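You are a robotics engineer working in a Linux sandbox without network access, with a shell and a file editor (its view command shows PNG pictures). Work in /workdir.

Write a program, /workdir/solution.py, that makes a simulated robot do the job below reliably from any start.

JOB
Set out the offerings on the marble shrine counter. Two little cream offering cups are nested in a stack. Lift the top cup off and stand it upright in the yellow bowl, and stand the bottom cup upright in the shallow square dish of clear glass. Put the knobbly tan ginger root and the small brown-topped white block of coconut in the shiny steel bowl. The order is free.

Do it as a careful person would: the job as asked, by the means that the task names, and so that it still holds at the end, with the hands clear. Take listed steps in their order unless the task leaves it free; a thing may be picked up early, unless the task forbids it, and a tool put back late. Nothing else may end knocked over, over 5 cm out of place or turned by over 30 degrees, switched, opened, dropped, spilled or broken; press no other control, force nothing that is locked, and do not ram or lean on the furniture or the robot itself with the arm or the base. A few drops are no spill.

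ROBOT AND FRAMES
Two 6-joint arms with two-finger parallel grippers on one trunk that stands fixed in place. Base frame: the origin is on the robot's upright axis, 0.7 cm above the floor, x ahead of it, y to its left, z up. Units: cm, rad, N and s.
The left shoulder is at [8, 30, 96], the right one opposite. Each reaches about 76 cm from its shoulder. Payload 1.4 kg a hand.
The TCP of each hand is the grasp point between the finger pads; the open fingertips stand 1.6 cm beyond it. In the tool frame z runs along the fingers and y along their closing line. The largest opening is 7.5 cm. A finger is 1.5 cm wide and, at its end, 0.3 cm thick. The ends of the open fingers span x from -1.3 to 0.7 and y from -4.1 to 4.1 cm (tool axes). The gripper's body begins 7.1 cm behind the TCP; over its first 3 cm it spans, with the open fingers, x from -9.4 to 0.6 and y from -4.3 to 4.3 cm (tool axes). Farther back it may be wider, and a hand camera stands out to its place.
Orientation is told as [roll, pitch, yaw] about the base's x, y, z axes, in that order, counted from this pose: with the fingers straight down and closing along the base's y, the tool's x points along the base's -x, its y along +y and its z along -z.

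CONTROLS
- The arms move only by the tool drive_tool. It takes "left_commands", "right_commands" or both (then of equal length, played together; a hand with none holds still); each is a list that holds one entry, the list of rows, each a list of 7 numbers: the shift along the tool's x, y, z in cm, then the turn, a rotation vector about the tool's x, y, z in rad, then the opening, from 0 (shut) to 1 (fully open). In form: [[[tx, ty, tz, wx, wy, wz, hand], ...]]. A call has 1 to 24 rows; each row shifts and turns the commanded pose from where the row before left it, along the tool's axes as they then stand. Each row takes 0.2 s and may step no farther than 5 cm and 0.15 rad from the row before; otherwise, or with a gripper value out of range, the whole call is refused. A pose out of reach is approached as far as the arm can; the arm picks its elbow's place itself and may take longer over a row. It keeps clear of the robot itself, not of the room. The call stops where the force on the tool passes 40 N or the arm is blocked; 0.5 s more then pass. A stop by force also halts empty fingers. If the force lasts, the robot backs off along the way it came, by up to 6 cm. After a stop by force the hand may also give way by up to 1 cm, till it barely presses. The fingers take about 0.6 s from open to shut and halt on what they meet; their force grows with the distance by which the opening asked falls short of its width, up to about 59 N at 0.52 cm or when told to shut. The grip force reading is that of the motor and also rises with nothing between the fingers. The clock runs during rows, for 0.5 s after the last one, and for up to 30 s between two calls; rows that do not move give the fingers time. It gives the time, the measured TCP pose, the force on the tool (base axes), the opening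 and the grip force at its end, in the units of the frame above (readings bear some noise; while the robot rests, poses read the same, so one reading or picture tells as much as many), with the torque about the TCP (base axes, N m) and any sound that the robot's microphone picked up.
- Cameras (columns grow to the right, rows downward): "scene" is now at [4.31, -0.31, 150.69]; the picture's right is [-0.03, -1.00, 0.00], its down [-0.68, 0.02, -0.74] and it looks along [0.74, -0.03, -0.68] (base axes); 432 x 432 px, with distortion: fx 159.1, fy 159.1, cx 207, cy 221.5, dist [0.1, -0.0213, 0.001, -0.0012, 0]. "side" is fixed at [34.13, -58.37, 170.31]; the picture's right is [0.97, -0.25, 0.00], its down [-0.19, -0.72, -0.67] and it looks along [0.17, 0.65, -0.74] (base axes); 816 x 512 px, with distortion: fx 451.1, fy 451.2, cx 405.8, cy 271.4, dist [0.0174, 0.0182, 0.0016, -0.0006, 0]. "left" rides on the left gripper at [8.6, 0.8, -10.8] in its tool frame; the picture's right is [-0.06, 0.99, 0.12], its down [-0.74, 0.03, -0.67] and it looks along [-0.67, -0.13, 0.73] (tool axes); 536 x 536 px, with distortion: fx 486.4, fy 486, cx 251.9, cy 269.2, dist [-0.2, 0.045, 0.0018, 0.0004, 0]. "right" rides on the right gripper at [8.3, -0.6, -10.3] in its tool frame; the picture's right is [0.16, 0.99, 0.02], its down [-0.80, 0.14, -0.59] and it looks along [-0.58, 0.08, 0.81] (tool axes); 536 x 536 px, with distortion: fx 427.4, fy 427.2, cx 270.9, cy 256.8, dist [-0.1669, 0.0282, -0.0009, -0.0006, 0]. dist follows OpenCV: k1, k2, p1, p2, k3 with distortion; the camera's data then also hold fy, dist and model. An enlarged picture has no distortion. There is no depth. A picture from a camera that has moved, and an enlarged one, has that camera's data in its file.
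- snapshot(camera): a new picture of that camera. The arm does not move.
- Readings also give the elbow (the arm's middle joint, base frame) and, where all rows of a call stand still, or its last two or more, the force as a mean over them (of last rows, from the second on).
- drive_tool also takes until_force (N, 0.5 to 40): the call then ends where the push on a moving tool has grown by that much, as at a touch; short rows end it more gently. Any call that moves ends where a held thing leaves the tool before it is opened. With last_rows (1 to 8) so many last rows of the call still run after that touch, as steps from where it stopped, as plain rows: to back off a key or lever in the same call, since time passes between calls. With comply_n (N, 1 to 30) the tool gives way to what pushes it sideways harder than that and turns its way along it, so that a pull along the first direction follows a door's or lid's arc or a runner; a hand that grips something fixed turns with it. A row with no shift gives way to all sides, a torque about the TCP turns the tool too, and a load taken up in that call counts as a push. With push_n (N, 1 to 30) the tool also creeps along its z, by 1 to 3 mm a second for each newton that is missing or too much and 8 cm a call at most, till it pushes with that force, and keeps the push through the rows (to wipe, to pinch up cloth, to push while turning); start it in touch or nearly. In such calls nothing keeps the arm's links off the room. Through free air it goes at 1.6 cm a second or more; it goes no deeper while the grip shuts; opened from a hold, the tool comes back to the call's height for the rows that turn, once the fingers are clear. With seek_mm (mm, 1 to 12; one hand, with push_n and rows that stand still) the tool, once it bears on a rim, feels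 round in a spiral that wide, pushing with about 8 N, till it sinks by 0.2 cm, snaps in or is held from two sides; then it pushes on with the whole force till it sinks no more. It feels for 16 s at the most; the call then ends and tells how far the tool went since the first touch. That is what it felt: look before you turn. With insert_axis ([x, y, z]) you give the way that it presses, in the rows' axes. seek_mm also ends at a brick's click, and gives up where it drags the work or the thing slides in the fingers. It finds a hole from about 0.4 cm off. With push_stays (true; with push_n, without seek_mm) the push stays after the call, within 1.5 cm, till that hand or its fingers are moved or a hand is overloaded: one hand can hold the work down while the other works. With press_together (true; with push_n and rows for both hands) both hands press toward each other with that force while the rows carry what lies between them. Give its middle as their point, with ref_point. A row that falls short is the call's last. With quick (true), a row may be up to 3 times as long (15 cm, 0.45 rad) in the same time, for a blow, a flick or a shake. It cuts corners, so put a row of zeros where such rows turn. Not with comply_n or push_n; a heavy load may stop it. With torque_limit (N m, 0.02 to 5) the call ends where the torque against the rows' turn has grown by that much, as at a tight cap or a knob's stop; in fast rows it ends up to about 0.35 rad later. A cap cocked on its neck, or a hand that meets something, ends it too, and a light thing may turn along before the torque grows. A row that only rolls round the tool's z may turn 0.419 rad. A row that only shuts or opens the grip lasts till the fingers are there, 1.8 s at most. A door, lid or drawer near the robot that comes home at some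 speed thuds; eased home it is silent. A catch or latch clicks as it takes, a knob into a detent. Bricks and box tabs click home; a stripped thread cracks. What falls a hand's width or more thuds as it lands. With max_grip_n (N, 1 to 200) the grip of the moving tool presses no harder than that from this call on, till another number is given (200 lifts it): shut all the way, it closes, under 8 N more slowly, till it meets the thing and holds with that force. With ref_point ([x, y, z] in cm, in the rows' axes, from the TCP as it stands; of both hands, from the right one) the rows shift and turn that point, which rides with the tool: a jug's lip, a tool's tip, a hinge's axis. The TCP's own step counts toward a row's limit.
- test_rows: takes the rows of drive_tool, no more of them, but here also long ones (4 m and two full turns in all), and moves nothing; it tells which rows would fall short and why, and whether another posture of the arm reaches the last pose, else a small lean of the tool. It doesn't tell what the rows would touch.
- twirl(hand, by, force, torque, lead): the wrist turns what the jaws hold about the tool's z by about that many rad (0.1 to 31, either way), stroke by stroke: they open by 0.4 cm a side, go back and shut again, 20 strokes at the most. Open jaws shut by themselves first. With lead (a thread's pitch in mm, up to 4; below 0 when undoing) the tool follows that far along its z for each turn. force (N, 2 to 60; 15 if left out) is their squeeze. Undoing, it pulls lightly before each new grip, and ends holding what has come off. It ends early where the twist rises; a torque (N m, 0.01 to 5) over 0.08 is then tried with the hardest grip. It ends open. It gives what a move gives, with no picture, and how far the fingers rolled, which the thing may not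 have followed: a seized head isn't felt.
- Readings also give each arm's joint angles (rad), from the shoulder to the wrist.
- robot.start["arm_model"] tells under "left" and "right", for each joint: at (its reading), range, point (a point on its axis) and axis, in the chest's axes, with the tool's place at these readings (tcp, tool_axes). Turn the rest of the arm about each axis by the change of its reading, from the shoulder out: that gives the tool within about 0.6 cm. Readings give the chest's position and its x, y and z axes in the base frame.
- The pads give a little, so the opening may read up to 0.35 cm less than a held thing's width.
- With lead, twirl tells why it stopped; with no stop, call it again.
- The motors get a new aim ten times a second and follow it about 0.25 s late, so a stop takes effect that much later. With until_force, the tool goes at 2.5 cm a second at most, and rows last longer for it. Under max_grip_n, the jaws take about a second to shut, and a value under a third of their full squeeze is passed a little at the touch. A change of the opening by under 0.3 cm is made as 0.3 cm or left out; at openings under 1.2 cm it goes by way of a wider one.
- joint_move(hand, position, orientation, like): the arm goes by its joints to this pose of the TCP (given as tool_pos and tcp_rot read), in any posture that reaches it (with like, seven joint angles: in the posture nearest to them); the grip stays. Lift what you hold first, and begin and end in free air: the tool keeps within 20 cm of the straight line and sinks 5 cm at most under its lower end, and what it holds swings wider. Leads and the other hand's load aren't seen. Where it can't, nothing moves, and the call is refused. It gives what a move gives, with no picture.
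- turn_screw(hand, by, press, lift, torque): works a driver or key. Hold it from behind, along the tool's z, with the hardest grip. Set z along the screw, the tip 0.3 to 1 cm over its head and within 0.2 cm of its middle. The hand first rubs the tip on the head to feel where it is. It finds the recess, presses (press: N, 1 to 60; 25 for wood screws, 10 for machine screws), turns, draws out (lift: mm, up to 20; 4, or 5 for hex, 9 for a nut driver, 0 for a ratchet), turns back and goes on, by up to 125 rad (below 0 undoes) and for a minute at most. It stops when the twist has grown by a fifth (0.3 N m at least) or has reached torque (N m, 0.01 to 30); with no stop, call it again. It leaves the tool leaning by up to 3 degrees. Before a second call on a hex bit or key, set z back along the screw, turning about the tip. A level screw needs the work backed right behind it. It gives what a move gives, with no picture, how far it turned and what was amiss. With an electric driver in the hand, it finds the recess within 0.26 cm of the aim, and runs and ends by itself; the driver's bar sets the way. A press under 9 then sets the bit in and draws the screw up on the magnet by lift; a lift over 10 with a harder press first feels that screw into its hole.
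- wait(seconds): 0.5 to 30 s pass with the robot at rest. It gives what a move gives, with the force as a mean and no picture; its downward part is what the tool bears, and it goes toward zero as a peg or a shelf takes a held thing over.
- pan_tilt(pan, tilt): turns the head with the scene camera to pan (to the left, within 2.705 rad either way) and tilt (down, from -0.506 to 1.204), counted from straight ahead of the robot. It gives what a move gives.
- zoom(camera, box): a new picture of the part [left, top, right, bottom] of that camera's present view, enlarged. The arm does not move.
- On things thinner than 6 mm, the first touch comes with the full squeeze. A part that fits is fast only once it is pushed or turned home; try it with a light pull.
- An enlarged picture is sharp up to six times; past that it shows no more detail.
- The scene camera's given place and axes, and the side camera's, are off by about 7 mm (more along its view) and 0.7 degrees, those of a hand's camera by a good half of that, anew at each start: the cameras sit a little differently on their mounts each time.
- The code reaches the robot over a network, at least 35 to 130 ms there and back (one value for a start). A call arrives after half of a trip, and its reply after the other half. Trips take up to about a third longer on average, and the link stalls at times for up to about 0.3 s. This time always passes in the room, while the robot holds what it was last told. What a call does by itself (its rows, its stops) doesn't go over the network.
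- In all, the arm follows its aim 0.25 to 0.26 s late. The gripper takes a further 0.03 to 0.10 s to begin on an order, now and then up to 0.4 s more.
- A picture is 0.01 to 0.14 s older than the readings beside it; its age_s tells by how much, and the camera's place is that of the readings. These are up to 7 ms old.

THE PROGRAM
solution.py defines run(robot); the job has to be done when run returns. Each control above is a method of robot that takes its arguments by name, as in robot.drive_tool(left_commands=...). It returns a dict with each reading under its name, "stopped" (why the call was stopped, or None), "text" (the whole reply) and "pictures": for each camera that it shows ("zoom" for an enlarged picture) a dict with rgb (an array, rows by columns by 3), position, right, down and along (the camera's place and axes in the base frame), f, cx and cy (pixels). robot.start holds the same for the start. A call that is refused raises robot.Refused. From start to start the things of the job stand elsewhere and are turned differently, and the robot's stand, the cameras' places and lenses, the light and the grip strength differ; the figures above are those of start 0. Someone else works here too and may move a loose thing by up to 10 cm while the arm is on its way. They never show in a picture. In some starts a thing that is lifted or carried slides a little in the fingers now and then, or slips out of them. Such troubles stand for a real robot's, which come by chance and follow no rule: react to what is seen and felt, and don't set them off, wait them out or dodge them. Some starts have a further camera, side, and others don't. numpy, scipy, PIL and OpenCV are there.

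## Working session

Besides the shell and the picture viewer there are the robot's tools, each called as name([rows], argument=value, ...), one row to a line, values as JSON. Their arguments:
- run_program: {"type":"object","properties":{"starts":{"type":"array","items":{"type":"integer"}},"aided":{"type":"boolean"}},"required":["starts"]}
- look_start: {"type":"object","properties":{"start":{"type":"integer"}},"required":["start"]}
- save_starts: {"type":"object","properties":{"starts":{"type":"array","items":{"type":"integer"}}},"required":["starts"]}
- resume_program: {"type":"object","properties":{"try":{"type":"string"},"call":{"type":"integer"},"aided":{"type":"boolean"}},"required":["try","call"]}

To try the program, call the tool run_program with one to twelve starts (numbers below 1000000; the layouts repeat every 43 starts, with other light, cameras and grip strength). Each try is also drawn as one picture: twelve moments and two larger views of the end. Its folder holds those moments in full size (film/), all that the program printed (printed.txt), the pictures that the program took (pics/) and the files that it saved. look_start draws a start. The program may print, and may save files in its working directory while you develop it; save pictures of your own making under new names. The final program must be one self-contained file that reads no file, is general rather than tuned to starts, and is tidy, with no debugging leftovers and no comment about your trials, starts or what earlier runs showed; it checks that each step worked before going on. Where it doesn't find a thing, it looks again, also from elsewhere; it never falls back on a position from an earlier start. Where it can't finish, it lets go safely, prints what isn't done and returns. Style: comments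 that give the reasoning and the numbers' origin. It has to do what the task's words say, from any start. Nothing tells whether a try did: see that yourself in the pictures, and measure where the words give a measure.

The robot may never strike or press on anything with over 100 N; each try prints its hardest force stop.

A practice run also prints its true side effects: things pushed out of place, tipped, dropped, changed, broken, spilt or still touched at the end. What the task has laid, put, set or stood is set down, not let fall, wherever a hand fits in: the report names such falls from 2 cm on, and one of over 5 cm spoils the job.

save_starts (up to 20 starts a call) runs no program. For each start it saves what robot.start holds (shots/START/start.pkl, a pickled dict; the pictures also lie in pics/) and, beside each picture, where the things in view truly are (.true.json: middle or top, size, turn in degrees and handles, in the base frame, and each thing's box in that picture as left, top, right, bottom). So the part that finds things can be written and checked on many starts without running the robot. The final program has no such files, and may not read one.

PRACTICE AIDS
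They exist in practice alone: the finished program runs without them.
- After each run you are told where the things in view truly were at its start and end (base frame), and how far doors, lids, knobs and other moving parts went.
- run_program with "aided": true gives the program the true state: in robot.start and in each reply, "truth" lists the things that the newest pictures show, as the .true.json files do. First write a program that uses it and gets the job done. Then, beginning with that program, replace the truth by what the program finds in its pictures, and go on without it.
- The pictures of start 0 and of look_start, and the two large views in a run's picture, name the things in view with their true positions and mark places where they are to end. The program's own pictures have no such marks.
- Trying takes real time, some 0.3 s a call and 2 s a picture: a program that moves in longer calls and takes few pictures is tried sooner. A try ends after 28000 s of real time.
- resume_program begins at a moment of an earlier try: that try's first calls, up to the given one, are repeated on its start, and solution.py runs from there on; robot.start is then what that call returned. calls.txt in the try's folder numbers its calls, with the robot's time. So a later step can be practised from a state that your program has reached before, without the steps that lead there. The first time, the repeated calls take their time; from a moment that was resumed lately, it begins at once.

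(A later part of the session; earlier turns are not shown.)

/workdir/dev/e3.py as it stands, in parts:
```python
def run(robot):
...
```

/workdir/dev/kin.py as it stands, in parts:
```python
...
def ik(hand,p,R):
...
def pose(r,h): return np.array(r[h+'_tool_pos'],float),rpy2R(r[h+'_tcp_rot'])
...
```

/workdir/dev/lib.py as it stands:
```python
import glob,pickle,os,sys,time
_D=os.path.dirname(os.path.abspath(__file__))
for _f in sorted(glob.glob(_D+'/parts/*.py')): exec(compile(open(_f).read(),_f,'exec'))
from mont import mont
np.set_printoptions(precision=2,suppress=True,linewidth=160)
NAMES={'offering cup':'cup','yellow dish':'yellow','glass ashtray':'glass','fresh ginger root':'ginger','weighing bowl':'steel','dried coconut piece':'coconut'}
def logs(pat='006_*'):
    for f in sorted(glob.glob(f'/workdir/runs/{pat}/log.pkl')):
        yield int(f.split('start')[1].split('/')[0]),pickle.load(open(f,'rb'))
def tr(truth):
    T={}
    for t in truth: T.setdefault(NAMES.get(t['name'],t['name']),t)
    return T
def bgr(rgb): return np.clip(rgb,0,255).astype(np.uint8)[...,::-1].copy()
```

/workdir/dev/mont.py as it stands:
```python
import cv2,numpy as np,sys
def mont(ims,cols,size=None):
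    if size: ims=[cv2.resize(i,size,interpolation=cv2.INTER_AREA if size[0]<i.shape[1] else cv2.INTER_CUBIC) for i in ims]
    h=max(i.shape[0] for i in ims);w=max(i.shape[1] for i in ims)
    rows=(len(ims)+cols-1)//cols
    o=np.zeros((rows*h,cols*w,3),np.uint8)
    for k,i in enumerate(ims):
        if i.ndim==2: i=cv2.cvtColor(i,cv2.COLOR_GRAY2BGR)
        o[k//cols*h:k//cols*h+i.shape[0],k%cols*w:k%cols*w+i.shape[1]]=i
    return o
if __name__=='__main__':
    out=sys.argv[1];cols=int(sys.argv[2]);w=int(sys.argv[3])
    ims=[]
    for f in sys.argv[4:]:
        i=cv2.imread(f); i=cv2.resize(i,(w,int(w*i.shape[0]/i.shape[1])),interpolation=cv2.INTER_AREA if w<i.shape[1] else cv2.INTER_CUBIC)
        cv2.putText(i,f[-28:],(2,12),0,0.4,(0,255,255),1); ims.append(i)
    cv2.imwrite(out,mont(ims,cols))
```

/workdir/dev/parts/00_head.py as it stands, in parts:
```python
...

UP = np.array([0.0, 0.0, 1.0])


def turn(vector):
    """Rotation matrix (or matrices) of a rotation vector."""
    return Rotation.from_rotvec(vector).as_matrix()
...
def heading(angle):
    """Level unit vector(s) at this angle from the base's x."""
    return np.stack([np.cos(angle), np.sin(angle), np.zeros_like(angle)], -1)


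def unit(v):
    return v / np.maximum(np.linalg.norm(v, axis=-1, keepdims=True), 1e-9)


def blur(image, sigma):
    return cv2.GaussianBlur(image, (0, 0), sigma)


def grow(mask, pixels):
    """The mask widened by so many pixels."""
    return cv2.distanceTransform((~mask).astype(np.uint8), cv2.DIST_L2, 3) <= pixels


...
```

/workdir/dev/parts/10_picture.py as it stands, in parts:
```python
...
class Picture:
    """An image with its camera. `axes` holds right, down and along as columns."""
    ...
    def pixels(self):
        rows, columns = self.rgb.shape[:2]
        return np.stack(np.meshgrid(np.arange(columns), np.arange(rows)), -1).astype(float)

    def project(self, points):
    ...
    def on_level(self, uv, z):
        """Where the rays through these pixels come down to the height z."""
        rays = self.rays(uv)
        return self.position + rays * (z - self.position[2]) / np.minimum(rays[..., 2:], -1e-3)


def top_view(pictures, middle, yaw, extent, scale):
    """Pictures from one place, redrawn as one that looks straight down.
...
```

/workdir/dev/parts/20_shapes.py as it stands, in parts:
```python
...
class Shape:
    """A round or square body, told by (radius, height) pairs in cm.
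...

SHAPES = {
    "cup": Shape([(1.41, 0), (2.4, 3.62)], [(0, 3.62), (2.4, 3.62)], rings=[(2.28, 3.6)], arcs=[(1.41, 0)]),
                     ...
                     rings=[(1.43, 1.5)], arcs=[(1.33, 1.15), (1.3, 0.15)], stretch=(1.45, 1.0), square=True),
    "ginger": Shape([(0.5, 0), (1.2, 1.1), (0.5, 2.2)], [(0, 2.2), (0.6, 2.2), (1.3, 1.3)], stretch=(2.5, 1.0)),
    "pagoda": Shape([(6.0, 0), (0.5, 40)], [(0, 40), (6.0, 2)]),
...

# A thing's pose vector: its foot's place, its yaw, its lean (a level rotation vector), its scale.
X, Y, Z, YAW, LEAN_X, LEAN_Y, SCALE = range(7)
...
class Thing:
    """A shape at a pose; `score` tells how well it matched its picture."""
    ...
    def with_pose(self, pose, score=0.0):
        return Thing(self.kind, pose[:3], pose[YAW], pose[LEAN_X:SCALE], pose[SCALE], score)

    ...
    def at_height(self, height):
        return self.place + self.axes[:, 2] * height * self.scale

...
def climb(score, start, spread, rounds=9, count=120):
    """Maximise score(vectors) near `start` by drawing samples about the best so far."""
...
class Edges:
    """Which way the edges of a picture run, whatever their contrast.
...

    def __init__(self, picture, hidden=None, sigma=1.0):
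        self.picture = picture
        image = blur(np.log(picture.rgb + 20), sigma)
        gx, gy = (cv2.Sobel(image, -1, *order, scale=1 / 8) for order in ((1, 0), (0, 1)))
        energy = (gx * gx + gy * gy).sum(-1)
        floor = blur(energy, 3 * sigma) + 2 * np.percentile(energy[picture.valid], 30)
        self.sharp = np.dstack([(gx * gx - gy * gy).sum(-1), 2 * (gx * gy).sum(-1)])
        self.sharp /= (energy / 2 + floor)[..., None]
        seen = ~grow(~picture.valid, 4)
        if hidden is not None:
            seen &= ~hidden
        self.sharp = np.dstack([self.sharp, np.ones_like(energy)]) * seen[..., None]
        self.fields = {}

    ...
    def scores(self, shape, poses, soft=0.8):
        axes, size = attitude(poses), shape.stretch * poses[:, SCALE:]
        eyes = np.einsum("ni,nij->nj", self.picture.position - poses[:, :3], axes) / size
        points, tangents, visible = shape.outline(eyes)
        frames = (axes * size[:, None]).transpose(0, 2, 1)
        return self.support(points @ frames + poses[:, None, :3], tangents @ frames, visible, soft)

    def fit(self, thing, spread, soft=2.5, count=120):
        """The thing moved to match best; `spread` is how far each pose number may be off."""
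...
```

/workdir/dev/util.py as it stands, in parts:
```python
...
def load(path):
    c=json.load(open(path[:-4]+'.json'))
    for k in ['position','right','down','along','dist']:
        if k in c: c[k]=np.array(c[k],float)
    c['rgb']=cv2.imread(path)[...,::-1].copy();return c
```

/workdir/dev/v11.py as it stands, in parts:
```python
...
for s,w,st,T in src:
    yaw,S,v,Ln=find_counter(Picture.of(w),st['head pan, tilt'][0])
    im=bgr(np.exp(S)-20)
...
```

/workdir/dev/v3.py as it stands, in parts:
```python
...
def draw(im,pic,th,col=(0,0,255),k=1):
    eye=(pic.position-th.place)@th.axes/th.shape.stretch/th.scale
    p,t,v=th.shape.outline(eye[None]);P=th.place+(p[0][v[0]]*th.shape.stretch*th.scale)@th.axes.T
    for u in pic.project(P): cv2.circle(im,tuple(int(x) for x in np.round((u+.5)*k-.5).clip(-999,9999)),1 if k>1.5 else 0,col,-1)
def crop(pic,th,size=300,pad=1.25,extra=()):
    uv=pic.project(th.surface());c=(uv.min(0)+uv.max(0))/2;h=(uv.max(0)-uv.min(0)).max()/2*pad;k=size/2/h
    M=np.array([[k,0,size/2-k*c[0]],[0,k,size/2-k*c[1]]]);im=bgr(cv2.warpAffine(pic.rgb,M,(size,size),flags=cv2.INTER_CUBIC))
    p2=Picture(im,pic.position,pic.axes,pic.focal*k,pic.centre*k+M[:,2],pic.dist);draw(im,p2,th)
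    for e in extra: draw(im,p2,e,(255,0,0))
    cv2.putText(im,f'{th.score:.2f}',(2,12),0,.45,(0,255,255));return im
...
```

View /workdir/dev/m.png

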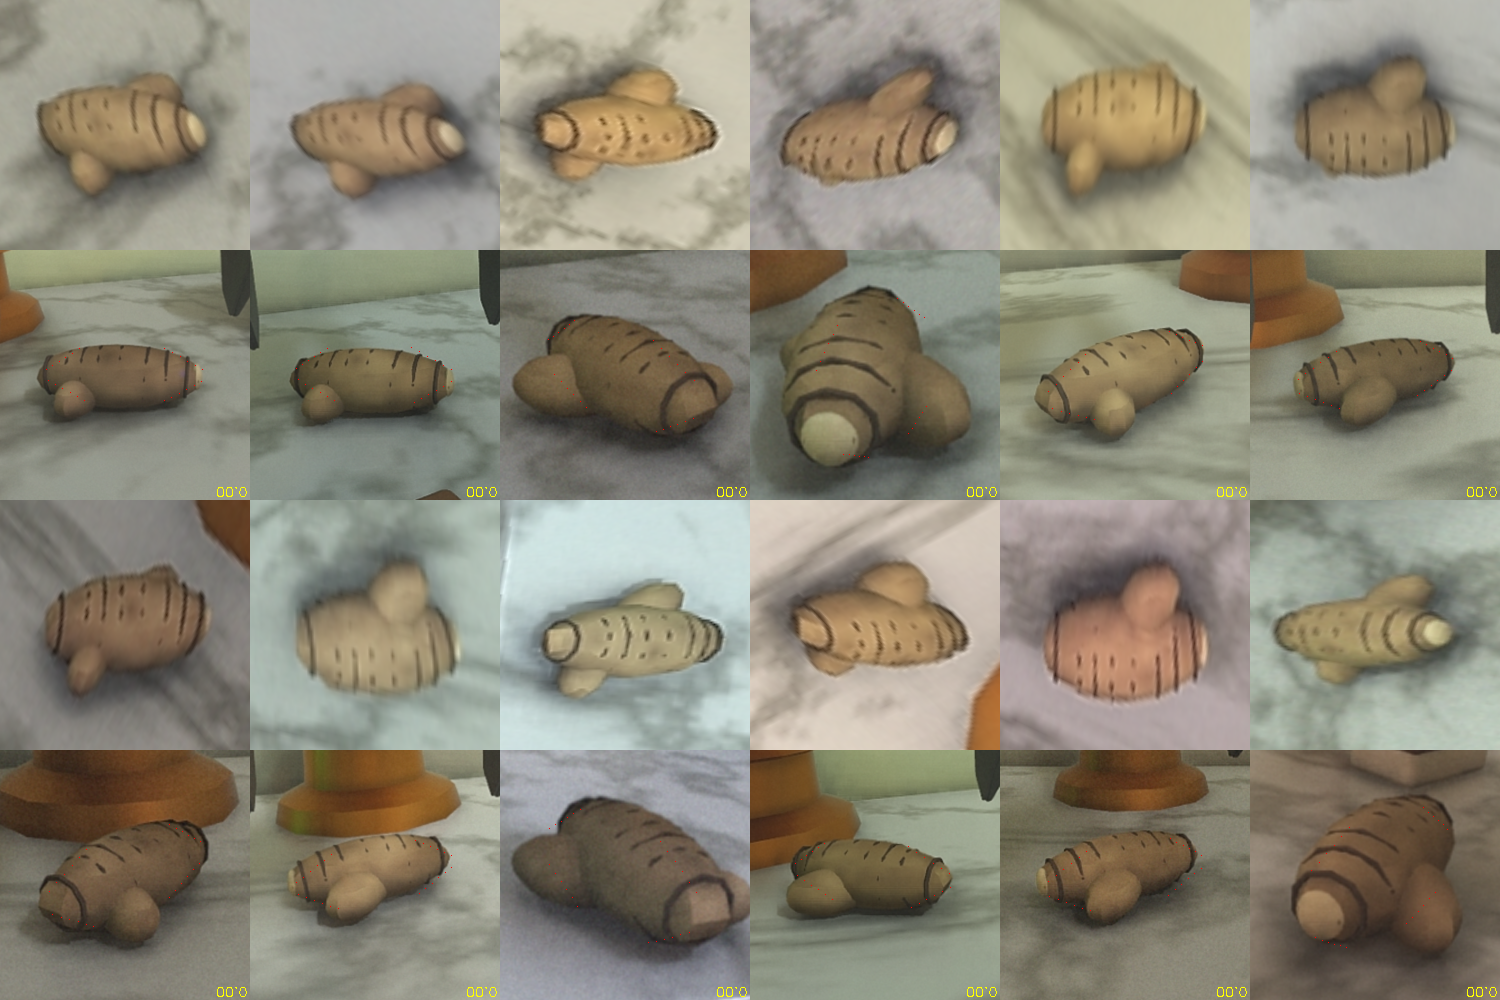

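```bash
cd /workdir/dev && python3 - <<'EOF'
s=open('parts/20_shapes.py').read()
s=s.replace('''SHAPES = {''','''class Spindle(Shape):
    """A stretched ball."""

    def outline(self, eyes):
        radius = self.height / 2
        sight = eyes - radius * UP
        share = radius / np.linalg.norm(sight, axis=1)[:, None, None]
        first = unit(np.cross(sight, UP + 0.01))[:, None]
        second = np.cross(unit(sight)[:, None], first)
        cosine, sine, _ = self.ring(60)[0].T[..., None]
        limb = share ** 2 * sight[:, None] + radius * np.sqrt(1 - share ** 2) * (cosine * first + sine * second)
        return limb + radius * UP, cosine * second - sine * first, np.ones(limb.shape[:2], bool)


SHAPES = {''')
s=s.replace('"ginger": Shape([(0.5, 0), (1.2, 1.1), (0.5, 2.2)], [(0, 2.2), (0.6, 2.2), (1.3, 1.3)], stretch=(2.5, 1.0)),',
 '"ginger": Spindle([(0.3, 0), (0.9, 0.45), (1.1, 1.1), (0.9, 1.75), (0.3, 2.2)],\n                      [(0, 2.2), (0.6, 2.1), (1.5, 1.3)], stretch=(2.75, 1.05)),')
open('parts/20_shapes.py','w').write(s)
EOF
cat > parts/30_survey.py <<'EOF'
# ------------------------------------------------- the counter from the head

class Counter:
    """The marble top: its height, the heading to its wall, and how far off its edge and the wall are."""

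    def __init__(self, z, yaw, front, back):
        self.z, self.yaw, self.front, self.back = z, yaw, front, back
        self.inward, self.leftward = heading(yaw), heading(yaw + np.pi / 2)
        self.middle = self.inward * (front + back) / 2 + z * UP

    def covers(self, points, margin=0.0):
        depth = points @ self.inward
        return (depth > self.front + margin) & (depth < self.back - margin)

    def distance(self, points):
        depth = points @ self.inward
        return np.minimum(np.maximum(points[..., 2] - self.z, self.front - 1.0 - depth), self.back - depth)


def counter_heading(picture, pan, z):
    """The heading, near the head's, across which the longest straight lines run."""
    image = blur(np.log(top_view([picture], 65 * heading(pan) + z * UP, pan, (150, 130), 3).rgb + 20), 0.8)

    def straightness(degrees):
        warp = cv2.getRotationMatrix2D((225, 195), -degrees, 1) - [0, 0, 75]
        strip = cv2.warpAffine(image, warp, (300, 210))
        return (np.median(np.gradient(strip, axis=0), 1) ** 2).sum()

    return pan + np.radians(max(np.arange(-25, 25.1, 0.5), key=straightness))


def find_counter(pictures, yaw, z, scale, arms):
    """The counter is the band with veins; the wall behind it and the doors below it are plain."""
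    view = top_view(pictures, 65 * heading(yaw) + z * UP, yaw, (110, 90), scale)
    change = np.abs(np.gradient(blur(np.log(view.rgb.mean(-1) + 20), 0.25 * scale), axis=1))
    change[~view.valid | covered(view, arms)] = 0
    veined = np.median(change, 1)
    gain = np.cumsum(np.minimum(veined / np.percentile(veined, 80), 0.7) - 0.35)
    last = np.argmax(gain - np.minimum.accumulate(gain))
    first = np.argmin(gain[:last + 1])
    # The band ends at the lower edge of the slab's front face, which is veined too.
    return Counter(z, yaw, view.on_level([0, last], z - SLAB) @ heading(yaw),
                   view.on_level([0, first], z) @ heading(yaw))


def covered(picture, bodies):
    """The part of a picture that these things or arms cover."""
    mask = np.zeros(picture.rgb.shape[:2], bool)
    for body in bodies:
        mask |= body.mask(picture)
    return mask


def colours(rgb, marble):
    """Colour classes as masks. They are told against the marble, so a colour cast cancels."""
    red, green, blue = np.moveaxis(np.log((blur(rgb, 1.2) + 3) / (np.median(rgb[marble], 0) + 3)), -1, 0)
    dark = green < -0.75
    yellow = green - blue > np.maximum(0.45, 2.2 * (red - green))
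    warm = (red - blue > 0.2) & (red - green > 0.06) & ~yellow
    brown = warm & (2 * (red - 2 * green + blue) - green > 0.47)  # redder and darker than tan
    return {"dark": dark & (red - blue < 0.25), "yellow": yellow, "warm": warm, "brown": brown,
            "tan": warm & ~brown, "plain": (np.abs(red - blue) < 0.3) & ~dark}


class Survey:
    """The counter as a fixed camera sees it, redrawn from above, and the things in it."""

    PER_CM = 10  # about the detail that the head camera's enlargements hold at the counter

    def __init__(self, pictures, counter, arms):
        self.counter = counter
        self.view = top_view(pictures, counter.middle + 4 * counter.inward, counter.yaw,
                             (2 * SPAN, counter.back - counter.front + 20), self.PER_CM)
        self.hidden = covered(self.view, arms) | ~self.view.valid
        self.ground = self.view.on_level(self.view.pixels(), counter.z)
        self.top = counter.covers(self.ground, 0.5) & ~self.hidden
        self.colours = colours(self.view.rgb, self.top)
        self.edges = Edges(self.view, self.hidden)

    def rim_response(self, thing):
        """How well the thing's top rings match about every second pixel; they look alike everywhere."""
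        shape = thing.shape
        ring, out = shape.ring(48)
        points = np.vstack([ring * r + h * UP for r, h in shape.rings[:2]])
        uv = self.view.project(thing.place + points * thing.scale @ thing.axes.T)
        uv = np.round((uv - self.view.project(thing.at_height(shape.height))) / 2).astype(int)
        u, v, _ = np.tile(out @ thing.axes.T @ self.view.axes, (len(shape.rings[:2]), 1)).T
        half = np.abs(uv).max()
        kernel = np.zeros((2 * half + 1, 2 * half + 1, 2), np.float32)
        kernel[uv[:, 1] + half, uv[:, 0] + half] = np.column_stack([u * u - v * v, 2 * u * v]) / len(u)
        field = self.edges.field(2.0)[::2, ::2]
        return sum(cv2.filter2D(field[..., i], -1, kernel[..., i], borderType=cv2.BORDER_CONSTANT) for i in (0, 1))

    def guesses(self, kind, z, allowed):
        """A few likely poses for a thing of this kind whose foot is at height z."""
        shape = SHAPES[kind]
        variants = [(0.0, 1.0)]
        if kind in FOODS:  # a small warm patch on a plain ground
            warm = self.colours["warm"][::2, ::2].astype(np.float32)
            responses = [blur(warm, 4) - 1.5 * blur(warm, 11)]
        else:
            if shape.square:
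                variants = list(itertools.product(np.radians(np.arange(0, 90, 4.5)), (0.9, 0.95, 1.0, 1.05)))
            responses = (self.rim_response(Thing(kind, self.counter.middle, yaw, scale=scale))
                         for yaw, scale in variants)
        best, which = -1.0, 0
        for index, response in enumerate(responses):
            best, which = np.maximum(best, response), np.where(response > best, index, which)
        height = 0.6 * shape.height if kind in FOODS else shape.height
        places = self.view.on_level(self.view.pixels()[::2, ::2], z + height) - height * UP
        best = best * allowed(places)
        peaks = np.argwhere((best == ndimage.maximum_filter(best, 9)) & (best > max(0.5 * best.max(), 0.05)))
        for row, column in sorted(peaks, key=lambda peak: -best[tuple(peak)])[:6]:
            yaw, scale = variants[which[row, column]]
            for extra in np.arange(4) * np.pi / 4 if kind in FOODS else [0.0]:
                yield Thing(kind, places[row, column], yaw + extra, scale=scale)

    def refit(self, thing, size=0.0):
        """The thing fitted near where it is given; its score is cut if its colour is wrong."""
        yaw = 0.3 if thing.kind in FOODS else 0.05 * thing.shape.square
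        thing = self.edges.fit(thing, [0.3, 0.3, 0, yaw, 0, 0, 0.03 if thing.kind == "glass" else size])
        area = thing.mask(self.view) & ~self.hidden
        colour, least = LOOKS[thing.kind]
        share = (self.colours[colour] & area).sum() / max(area.sum(), 1)
        return thing.with_pose(thing.pose, thing.score * min(1.0, share / least))

    def find(self, kind, allowed=None, z=None, size=0.01):
        """The best matches for a kind, best first, where `allowed(places)` says it may stand."""
        guesses = self.guesses(kind, self.counter.z if z is None else z, allowed or self.counter.covers)
        return sorted((self.refit(guess, size) for guess in guesses), key=lambda thing: -thing.score)

    def ornaments(self, things):
        """The pagodas and the censer: big coloured or dark patches, whose nearest point is their foot."""
        known = grow(covered(self.view, things), 4) | self.hidden | (self.ground @ self.counter.inward < self.counter.front)
        sight = (self.ground - self.view.position) * (1, 1, 0)
        found = []
        for kind, colour in (("pagoda", self.colours["warm"] | self.colours["yellow"]), ("censer", self.colours["dark"])):
            labels, count = ndimage.label(grow(~grow(~colour | known, 12), 12))
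            for label in range(1, count + 1):
                patch = sight[labels == label]
                if len(patch) > 50 * self.PER_CM ** 2:
                    radius = SHAPES[kind].wall[0, 0]
                    ranges = np.linalg.norm(patch, axis=1)
                    way = unit(patch[ranges < ranges.min() + 2 * radius].mean(0))
                    place = self.view.position + way * (ranges.min() + 0.9 * radius)
                    found.append(Thing(kind, [*place[:2], self.counter.z]))
        return found


EOF
python3 - <<'EOF'
s=open('/workdir/dev/parts/00_head.py').read()
s=s.replace('''UP = np.array([0.0, 0.0, 1.0])
''','''UP = np.array([0.0, 0.0, 1.0])
FOODS = ("coconut", "ginger")
SLAB = 3.0  # thickness of the marble, cm
SPAN = 70.0  # the arms reach no farther than this along the counter, either way
''')
open('/workdir/dev/parts/00_head.py','w').write(s)
s=open('/workdir/dev/parts/20_shapes.py').read()
s=s.replace('''# A thing's pose vector''','''# The colour class of each kind, and the share of its outline's inside that should have it.
LOOKS = {"cup": ("plain", 0.3), "stack": ("plain", 0.6), "yellow": ("yellow", 0.6), "steel": ("plain", 0.5),
         "glass": ("plain", 0.6), "coconut": ("brown", 0.3), "ginger": ("tan", 0.5)}

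# A thing's pose vector''')
open('/workdir/dev/parts/20_shapes.py','w').write(s)
EOF
cat > v13.py <<'EOF'
from lib import *
from v3 import draw
A=[]
for s,L in logs():
    T=tr(L['truth']);t0=time.time();w=Picture.of(L['wide']);yaw=counter_heading(w,L['start']['head pan, tilt'][0],95)
    c0=find_counter([w],yaw,95,3,[]);tiles=[Picture.of(t) for t in L['tiles']];c=find_counter(tiles,yaw,95,8,[])
    S=Survey(tiles,c,[]);line=f'{s} {c0.front:.1f} {c0.back:.1f} | {c.front:.1f} {c.back-c.front:.1f}';im=bgr(S.view.rgb);F=[]
    for k in ['yellow','steel','stack','cup','glass','coconut','ginger']:
        f=S.find(k,size=.03);b=f[0];o=[x.score for x in f if np.linalg.norm(x.place-b.place)>3]+[0]
        e=np.linalg.norm((b.place-T['cup' if k=='stack' else k]['centre'])[:2])
        line+=f' | {k[:3]} {b.score:.2f}/{o[0]:.2f}'+(' BAD' if e>3.5 else '')
        if k in FOODS: line+=f" {(np.degrees(b.yaw)-T[k]['yaw']+90)%180-90:.0f}"
        if k!='cup':draw(im,S.view,b);F.append(b)
    for o in S.ornaments(F):
        cs,_=cv2.findContours(o.mask(S.view).astype(np.uint8),0,1);cv2.drawContours(im,cs,-1,(255,0,0),2)
    for d in (c.front,c.back): r=int(S.view.project(c.inward*d+c.z*UP)[1]);im[r,::3]=(0,0,255)
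    print(line,round(time.time()-t0,1));A.append(cv2.resize(im,None,fx=.52,fy=.52,interpolation=cv2.INTER_AREA))
cv2.imwrite('m.png',mont(A,2))
EOF
python3 v13.py
```

```text
43 21.2 83.3 | 47.9 34.9 | yel 0.79/0.00 | ste 0.67/0.28 | sta 0.69/0.37 | cup 0.68/0.44 | gla 0.70/0.23 | coc 0.86/0.05 0 | gin 0.48/0.34 -6 4.7
44 21.3 70.7 | 36.2 34.3 | yel 0.85/0.00 | ste 0.75/0.40 | sta 0.73/0.38 | cup 0.70/0.41 | gla 0.63/0.34 | coc 0.80/0.12 0 | gin 0.57/0.29 0 5.0
45 52.3 89.7 | 52.2 35.8 | yel 0.86/0.00 | ste 0.78/0.12 | sta 0.71/0.38 | cup 0.57/0.34 | gla 0.66/0.00 | coc 0.81/0.42 -1 | gin 0.64/0.27 -0 4.5
46 21.2 89.0 | 47.4 39.8 | yel 0.83/0.00 | ste 0.73/0.27 | sta 0.73/0.33 | cup 0.66/0.39 | gla 0.67/0.00 | coc 0.84/0.22 -0 | gin 0.52/0.25 -0 4.8
47 50.4 86.7 | 50.1 35.7 | yel 0.81/0.00 | ste 0.71/0.28 | sta 0.64/0.36 | cup 0.54/0.37 | gla 0.58/0.26 | coc 0.83/0.07 1 | gin 0.49/0.31 2 5.0
48 43.3 79.0 | 43.1 34.8 | yel 0.83/0.00 | ste 0.76/0.31 | sta 0.62/0.36 | cup 0.54/0.38 | gla 0.67/0.28 | coc 0.83/0.06 0 | gin 0.45/0.18 10 4.6
49 45.3 82.7 | 45.4 35.9 | yel 0.84/0.00 | ste 0.71/0.02 | sta 0.66/0.37 | cup 0.55/0.39 | gla 0.67/0.26 | coc 0.80/0.31 0 | gin 0.50/0.23 6 5.1
50 21.2 87.3 | 47.1 37.1 | yel 0.81/0.00 | ste 0.72/0.31 | sta 0.68/0.42 | cup 0.55/0.40 | gla 0.72/0.37 | coc 0.82/0.21 1 | gin 0.40/0.32 -14 5.1
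51 53.2 92.7 | 53.0 37.4 | yel 0.84/0.28 | ste 0.72/0.35 | sta 0.65/0.32 | cup 0.52/0.37 | gla 0.68/0.00 | coc 0.82/0.04 -0 | gin 0.56/0.27 -1 5.0
52 21.3 83.0 | 46.2 35.5 | yel 0.84/0.00 | ste 0.74/0.34 | sta 0.68/0.40 | cup 0.63/0.41 | gla 0.61/0.24 | coc 0.84/0.09 -0 | gin 0.49/0.44 -9 4.8
54 54.6 94.0 | 55.2 37.0 | yel 0.84/0.14 | ste 0.72/0.26 | sta 0.70/0.39 | cup 0.55/0.38 | gla 0.66/0.35 | coc 0.77/0.12 1 | gin 0.42/0.34 38 5.1
58 24.9 91.0 | 55.5 35.0 | yel 0.74/0.00 | ste 0.71/0.30 | sta 0.73/0.41 | cup 0.68/0.40 | gla 0.65/0.34 | coc 0.79/0.13 -0 | gin 0.58/0.17 -1 5.1
```

View /workdir/dev/m.png

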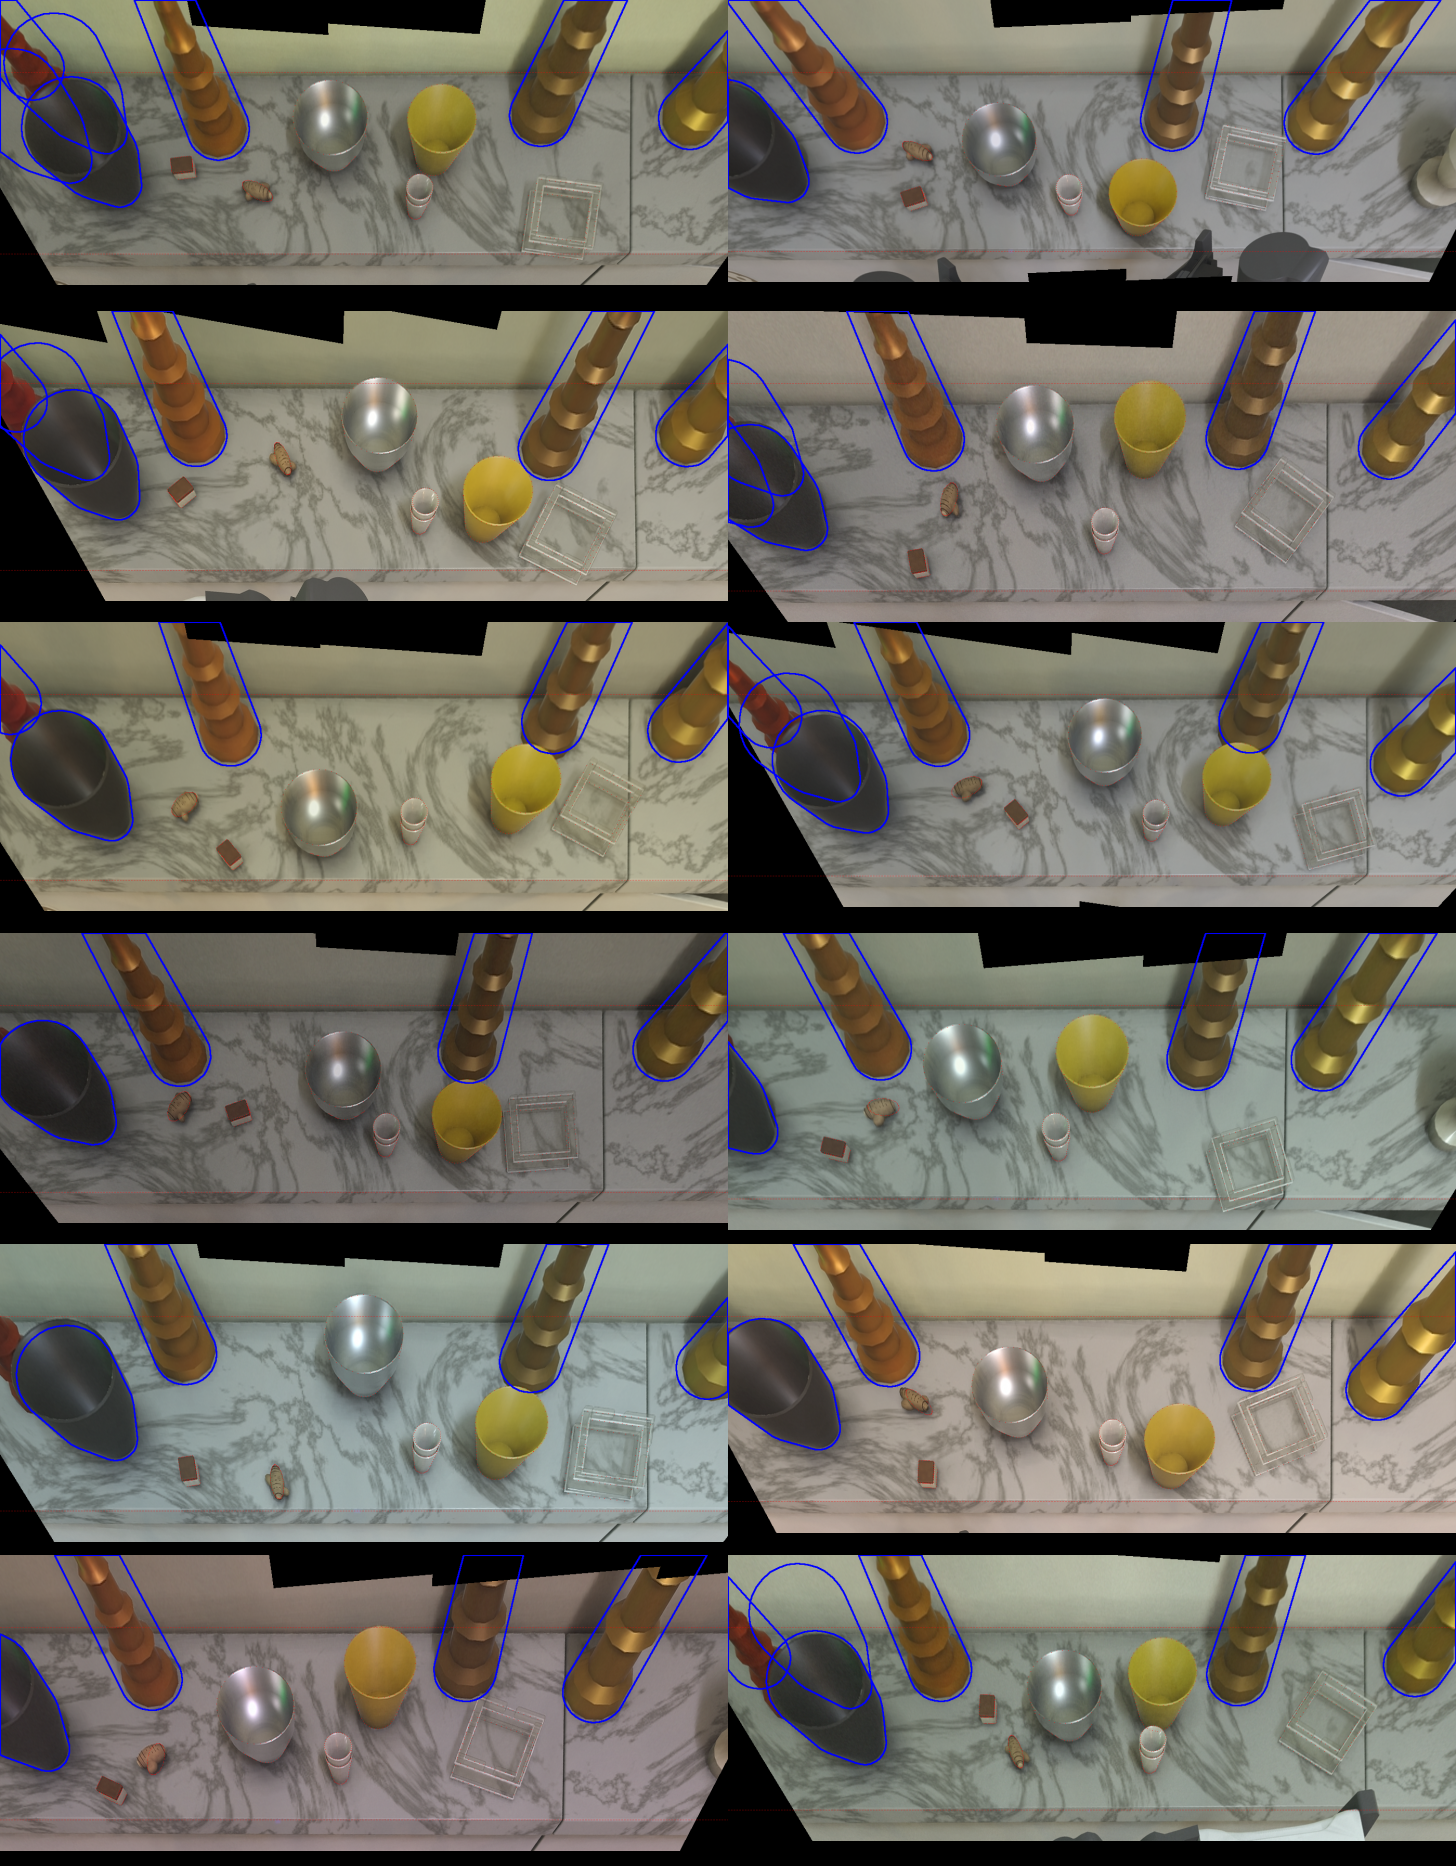

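```bash
cd /workdir/dev && python3 - <<'EOF'
s=open('parts/20_shapes.py').read()
a=s.index('class Spindle');b=s.index("SHAPES = {")
s=s[:a]+'''class Lumpy(Shape):
    """A body whose outline is that of a few overlapping ellipsoids, given as (centre, radii)."""

    def __init__(self, lumps, *arguments, **options):
        super().__init__(*arguments, **options)
        self.lumps = np.array(lumps, float)

    def outline(self, eyes):
        parts = []
        for index, (centre, radii) in enumerate(self.lumps):
            sight = (eyes - centre) / radii  # so scaled, the lump is a ball of radius 1
            share = 1 / np.linalg.norm(sight, axis=1)[:, None, None]
            first = unit(np.cross(sight, UP + 0.01))[:, None]
            second = np.cross(unit(sight)[:, None], first)
            cosine, sine, _ = self.ring(int(11 * radii.sum()))[0].T[..., None]
            limb = share ** 2 * sight[:, None] + np.sqrt(1 - share ** 2) * (cosine * first + sine * second)
            limb = centre + limb * radii
            visible = np.ones(limb.shape[:2], bool)
            for other, size in np.delete(self.lumps, index, 0):
                miss = np.cross((limb - other) / size, unit((limb - eyes[:, None]) / size))
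                visible &= np.linalg.norm(miss, axis=-1) > 1
            parts.append((limb, (cosine * second - sine * first) * radii, visible))
        return [np.concatenate(column, 1) for column in zip(*parts)]


'''+s[b:]
s=s.replace('"ginger": Spindle([(0.3, 0)','"ginger": Lumpy([[(0, 0, 1.1), (3.0, 1.15, 1.1)], [(1.1, 1.3, 0.8), (0.8, 0.8, 0.7)],\n                     [(-1.5, -1.15, 0.7), (0.65, 0.65, 0.6)]],\n                    [(0.3, 0)')
s=s.replace('''    def __init__(self, picture, hidden=None, sigma=1.0):
        self.picture = picture
        image = blur(np.log(picture.rgb + 20), sigma)
''','''    def __init__(self, picture, hidden=None, hue_only=False):
        self.picture = picture
        sigma = 1.8 if hue_only else 1.0
        image = blur(np.log(picture.rgb + 20), sigma)
        if hue_only:
            image -= image.mean(-1, keepdims=True)
''')
open('parts/20_shapes.py','w').write(s)
EOF
cat > v14.py <<'EOF'
from lib import *
from v3 import draw,crop
D=pickle.load(open('reg.pkl','rb'));I={};A=[];B=[]
for s,L in logs():
    T=tr(L['truth']);ds=[x for x in D if x[0]==s and x[1][0]=='f'];F=ds[0][4]
    c=np.array(T['ginger']['centre'])+F['coconut'][:3]-T['coconut']['centre'];c[2]=F['coconut'][2]
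    u=top_view([Picture.of(t) for t in L['tiles']],c,0,(20,20),10)
    I[s]=[np.r_[c,np.radians(T['ginger']['yaw']),0,0,F['steel'][6]/1.015],[Edges(u,None,True)]+[Edges(Picture(*d[3]),None,True) for d in ds],T['ginger']['yaw']]
G=SHAPES['ginger']
mk=lambda g:Lumpy([[(0,0,g[0]),g[1:4]],[g[4:7],(g[7],g[7],g[8])],[g[9:12],(g[12],g[12],g[13])]],G.wall,G.top)
g=np.array([1.1,3,1.15,1.1,1.1,1.3,.8,.8,.7,-1.5,-1.15,.7,.65,.6])
for it,soft in enumerate((4,2,1.5,1.,1)):
    sh=mk(g)
    for v in I.values(): v[0],_=climb(lambda ps:np.mean([E.scores(sh,ps,soft) for E in v[1]],0),v[0],np.array([.07,.07,0,.04,0,0,0])*soft,8,100)
    def sc(gs):
        o=[]
        for gg in gs:
            sh=mk(gg);o.append(np.mean([E.scores(sh,v[0][None],soft)[0] for v in I.values() for E in v[1]]))
        return np.array(o)
    g,val=climb(sc,g,np.ones(14)*(.06 if it==0 else .03),7,50)
    print(g.round(2).tolist(),val)
SHAPES['ginger']=mk(g)
print([round(np.degrees(v[0][3])-v[2]) for v in I.values()])
for s in list(I)[:6]:
    for E,X_ in zip(I[s][1][:2],(A,B)): X_.append(crop(E.picture,Thing('ginger',[0,0,0]).with_pose(I[s][0],E.scores(SHAPES['ginger'],I[s][0][None])[0]),250,3))
cv2.imwrite('m.png',mont(A+B,6))
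EOF
python3 v14.py
```

```text
[1.09, 2.89, 1.23, 1.09, 1.09, 1.18, 0.8, 0.9, 0.68, -1.45, -1.11, 0.71, 0.63, 0.52] 0.48817161698928185
[1.09, 2.91, 1.24, 1.08, 1.09, 1.18, 0.8, 0.92, 0.68, -1.44, -1.12, 0.73, 0.66, 0.53] 0.7757519965056946
[1.09, 2.91, 1.24, 1.08, 1.09, 1.18, 0.8, 0.92, 0.68, -1.44, -1.12, 0.73, 0.66, 0.54] 0.8656765445279224
[1.09, 2.91, 1.23, 1.08, 1.09, 1.17, 0.8, 0.92, 0.68, -1.43, -1.12, 0.73, 0.67, 0.54] 0.9474695390430371
[1.09, 2.91, 1.23, 1.08, 1.09, 1.17, 0.8, 0.92, 0.68, -1.43, -1.12, 0.73, 0.67, 0.54] 0.94850537435737
[2, 1, 1, 1, 1, 1, 1, 2, 2, 1, 2, 0]
```

View /workdir/dev/m.png

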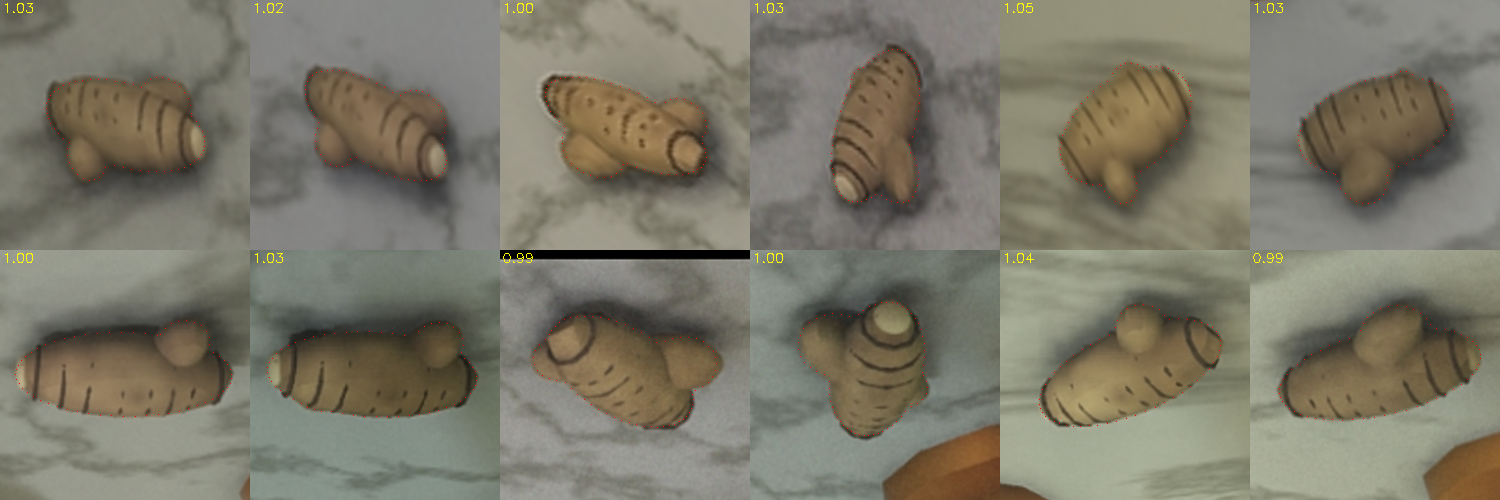

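```bash
cd /workdir/dev && python3 - <<'EOF'
from lib import *
import kin
for s,L in logs():
    if s not in (44,50): continue
    k='steel' if s==44 else 'glass'
    print(s,tr(L['start']['truth'])[k]['centre'],tr(L['truth'])[k]['centre'])
    for n,h,r,p,t in L['hand']:
        print('  ',n[:6],h,r['time_s'],r[h+'_tool_pos'],tr(t).get(k,{}).get('centre'))
r=L['hand'][3][2];print(r['right_joint angles'],kin.ik('right',*kin.pose(r,'right')));print(r.keys());print(r['text'])
EOF
cat ../runs/006_start44/calls.txt | head -5 | cut -c1-200; ls ../runs/006_start44
```

```text
44 [55.7, 10.6, 98.1] [55.7, 10.6, 98.1]
   offeri right 15.6 [40.47, -4.97, 107.21] [55.7, 10.6, 98.1]
   offeri right 17.1 [45.34, -1.4, 102.91] [55.7, 10.6, 98.1]
   yellow right 21.4 [31.34, -18.44, 107.41] [55.7, 10.6, 98.1]
   yellow right 23.1 [37.9, -15.54, 105.87] [55.7, 10.6, 98.1]
   glass  right 27.2 [36.21, -33.11, 107.62] [55.7, 10.6, 98.1]
   glass  right 28.9 [43.77, -34.06, 106.08] [55.7, 10.6, 98.1]
   fresh  left 42.4 [52.91, 27.37, 105.31] [55.7, 10.6, 98.1]
   fresh  left 43.9 [58.73, 27.11, 100.36] [55.7, 10.6, 98.1]
   dried  left 48.0 [44.18, 29.05, 105.11] [55.7, 10.6, 98.1]
   dried  left 49.5 [49.73, 28.85, 100.13] [55.7, 10.6, 98.1]
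   weighi left 53.4 [43.18, 15.42, 107.11] [55.7, 10.6, 98.1]
   weighi left 55.4 [50.99, 12.59, 106.42] [55.7, 10.6, 98.1]
50 [50.6, -27.8, 97.0] [50.6, -27.8, 97.0]
   offeri right 18.3 [48.98, 2.35, 108.06] [50.6, -27.8, 97.0]
   offeri right 19.7 [53.75, 5.98, 103.64] [50.6, -27.8, 97.0]
   yellow right 23.5 [54.03, -5.63, 107.94] [50.6, -27.8, 97.0]
   yellow right 25.1 [61.22, -1.87, 106.65] [50.6, -27.8, 97.0]
   glass  right 31.2 [37.55, -28.37, 107.69] [50.6, -27.8, 97.0]
   glass  right 32.8 [45.06, -27.98, 106.52] [55.8, -26.7, 97.0]
   fresh  left 46.4 [54.65, 37.83, 105.88] [55.8, -26.7, 97.0]
   fresh  left 48.0 [60.37, 38.73, 100.73] [55.8, -26.7, 97.0]
   dried  left 51.5 [48.42, 45.09, 105.99] [55.8, -26.7, 97.0]
   dried  left 52.9 [53.77, 47.03, 100.61] [55.8, -26.7, 97.0]
   weighi left 57.3 [51.43, 23.76, 107.68] [55.8, -26.7, 97.0]
   weighi left 59.9 [59.6, 22.69, 106.97] [55.8, -26.7, 97.0]
[-0.873, 0.091, 0.0, 1.545, 0.78, 1.569, -0.003] (array([-0.87,  0.09,  1.54,  0.78,  0.  , -0.  ]), np.float64(41.033081438583075))
dict_keys(['stopped', 'text', 'time_s', 'left_tool_pos', 'left_tcp_rot', 'left_ft_force', 'left_wrist_torque', 'left_width', 'left_finger_force', 'left_joint angles', 'left_elbow', 'right_tool_pos', 'right_tcp_rot', 'right_ft_force', 'right_wrist_torque', 'right_width', 'right_finger_force', 'right_joint angles', 'right_elbow', "right joints allow a turn about the tool's z of", 'chest position', 'chest axes', 'head pan, tilt', 'truth', 'pictures'])
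time_s: 29.5
left_tool_pos: [22.89, 13.13, 103.02]
left_tcp_rot: [-0.003, -1.044, -0.785]
left_ft_force: [2.1, 0.3, 1.5]
left_wrist_torque: [0.02, 0.03, -0.08]
left_width: 7.5
left_finger_force: 0.1
left_joint angles: [0.778, -0.916, 0.0, 2.45, 0.564, 1.56, -0.003]
left_elbow: [-7.51, 43.3, 112.12]
right_tool_pos: [32.93, -62.06, 105.82]
right_tcp_rot: [-0.002, -0.726, -0.867]
right_ft_force: [-4.1, 4.5, -5.1]
right_wrist_torque: [0.06, 0.0, -0.01]
right_width: 7.5
right_finger_force: 0.0
right_joint angles: [-0.873, 0.091, 0.0, 1.545, 0.78, 1.569, -0.003]
right_elbow: [8.8, -33.39, 122.3]
right joints allow a turn about the tool's z of: [2.094, -2.094]
chest position: [0.01, -0.01, 96.0]
chest axes: [[1.0, 0.0, 0.0], [0.0, 1.0, 0.0], [0.0, 0.0, 1.0]]
head pan, tilt: [-0.976, 0.698]
1 4.0 s drive_tool
2 4.1 s snapshot
3 9.5 s drive_tool
4 9.6 s snapshot
5 9.7 s snapshot
calls.txt
film
film.png
log.pkl
pics
printed.txt
solution.py
```

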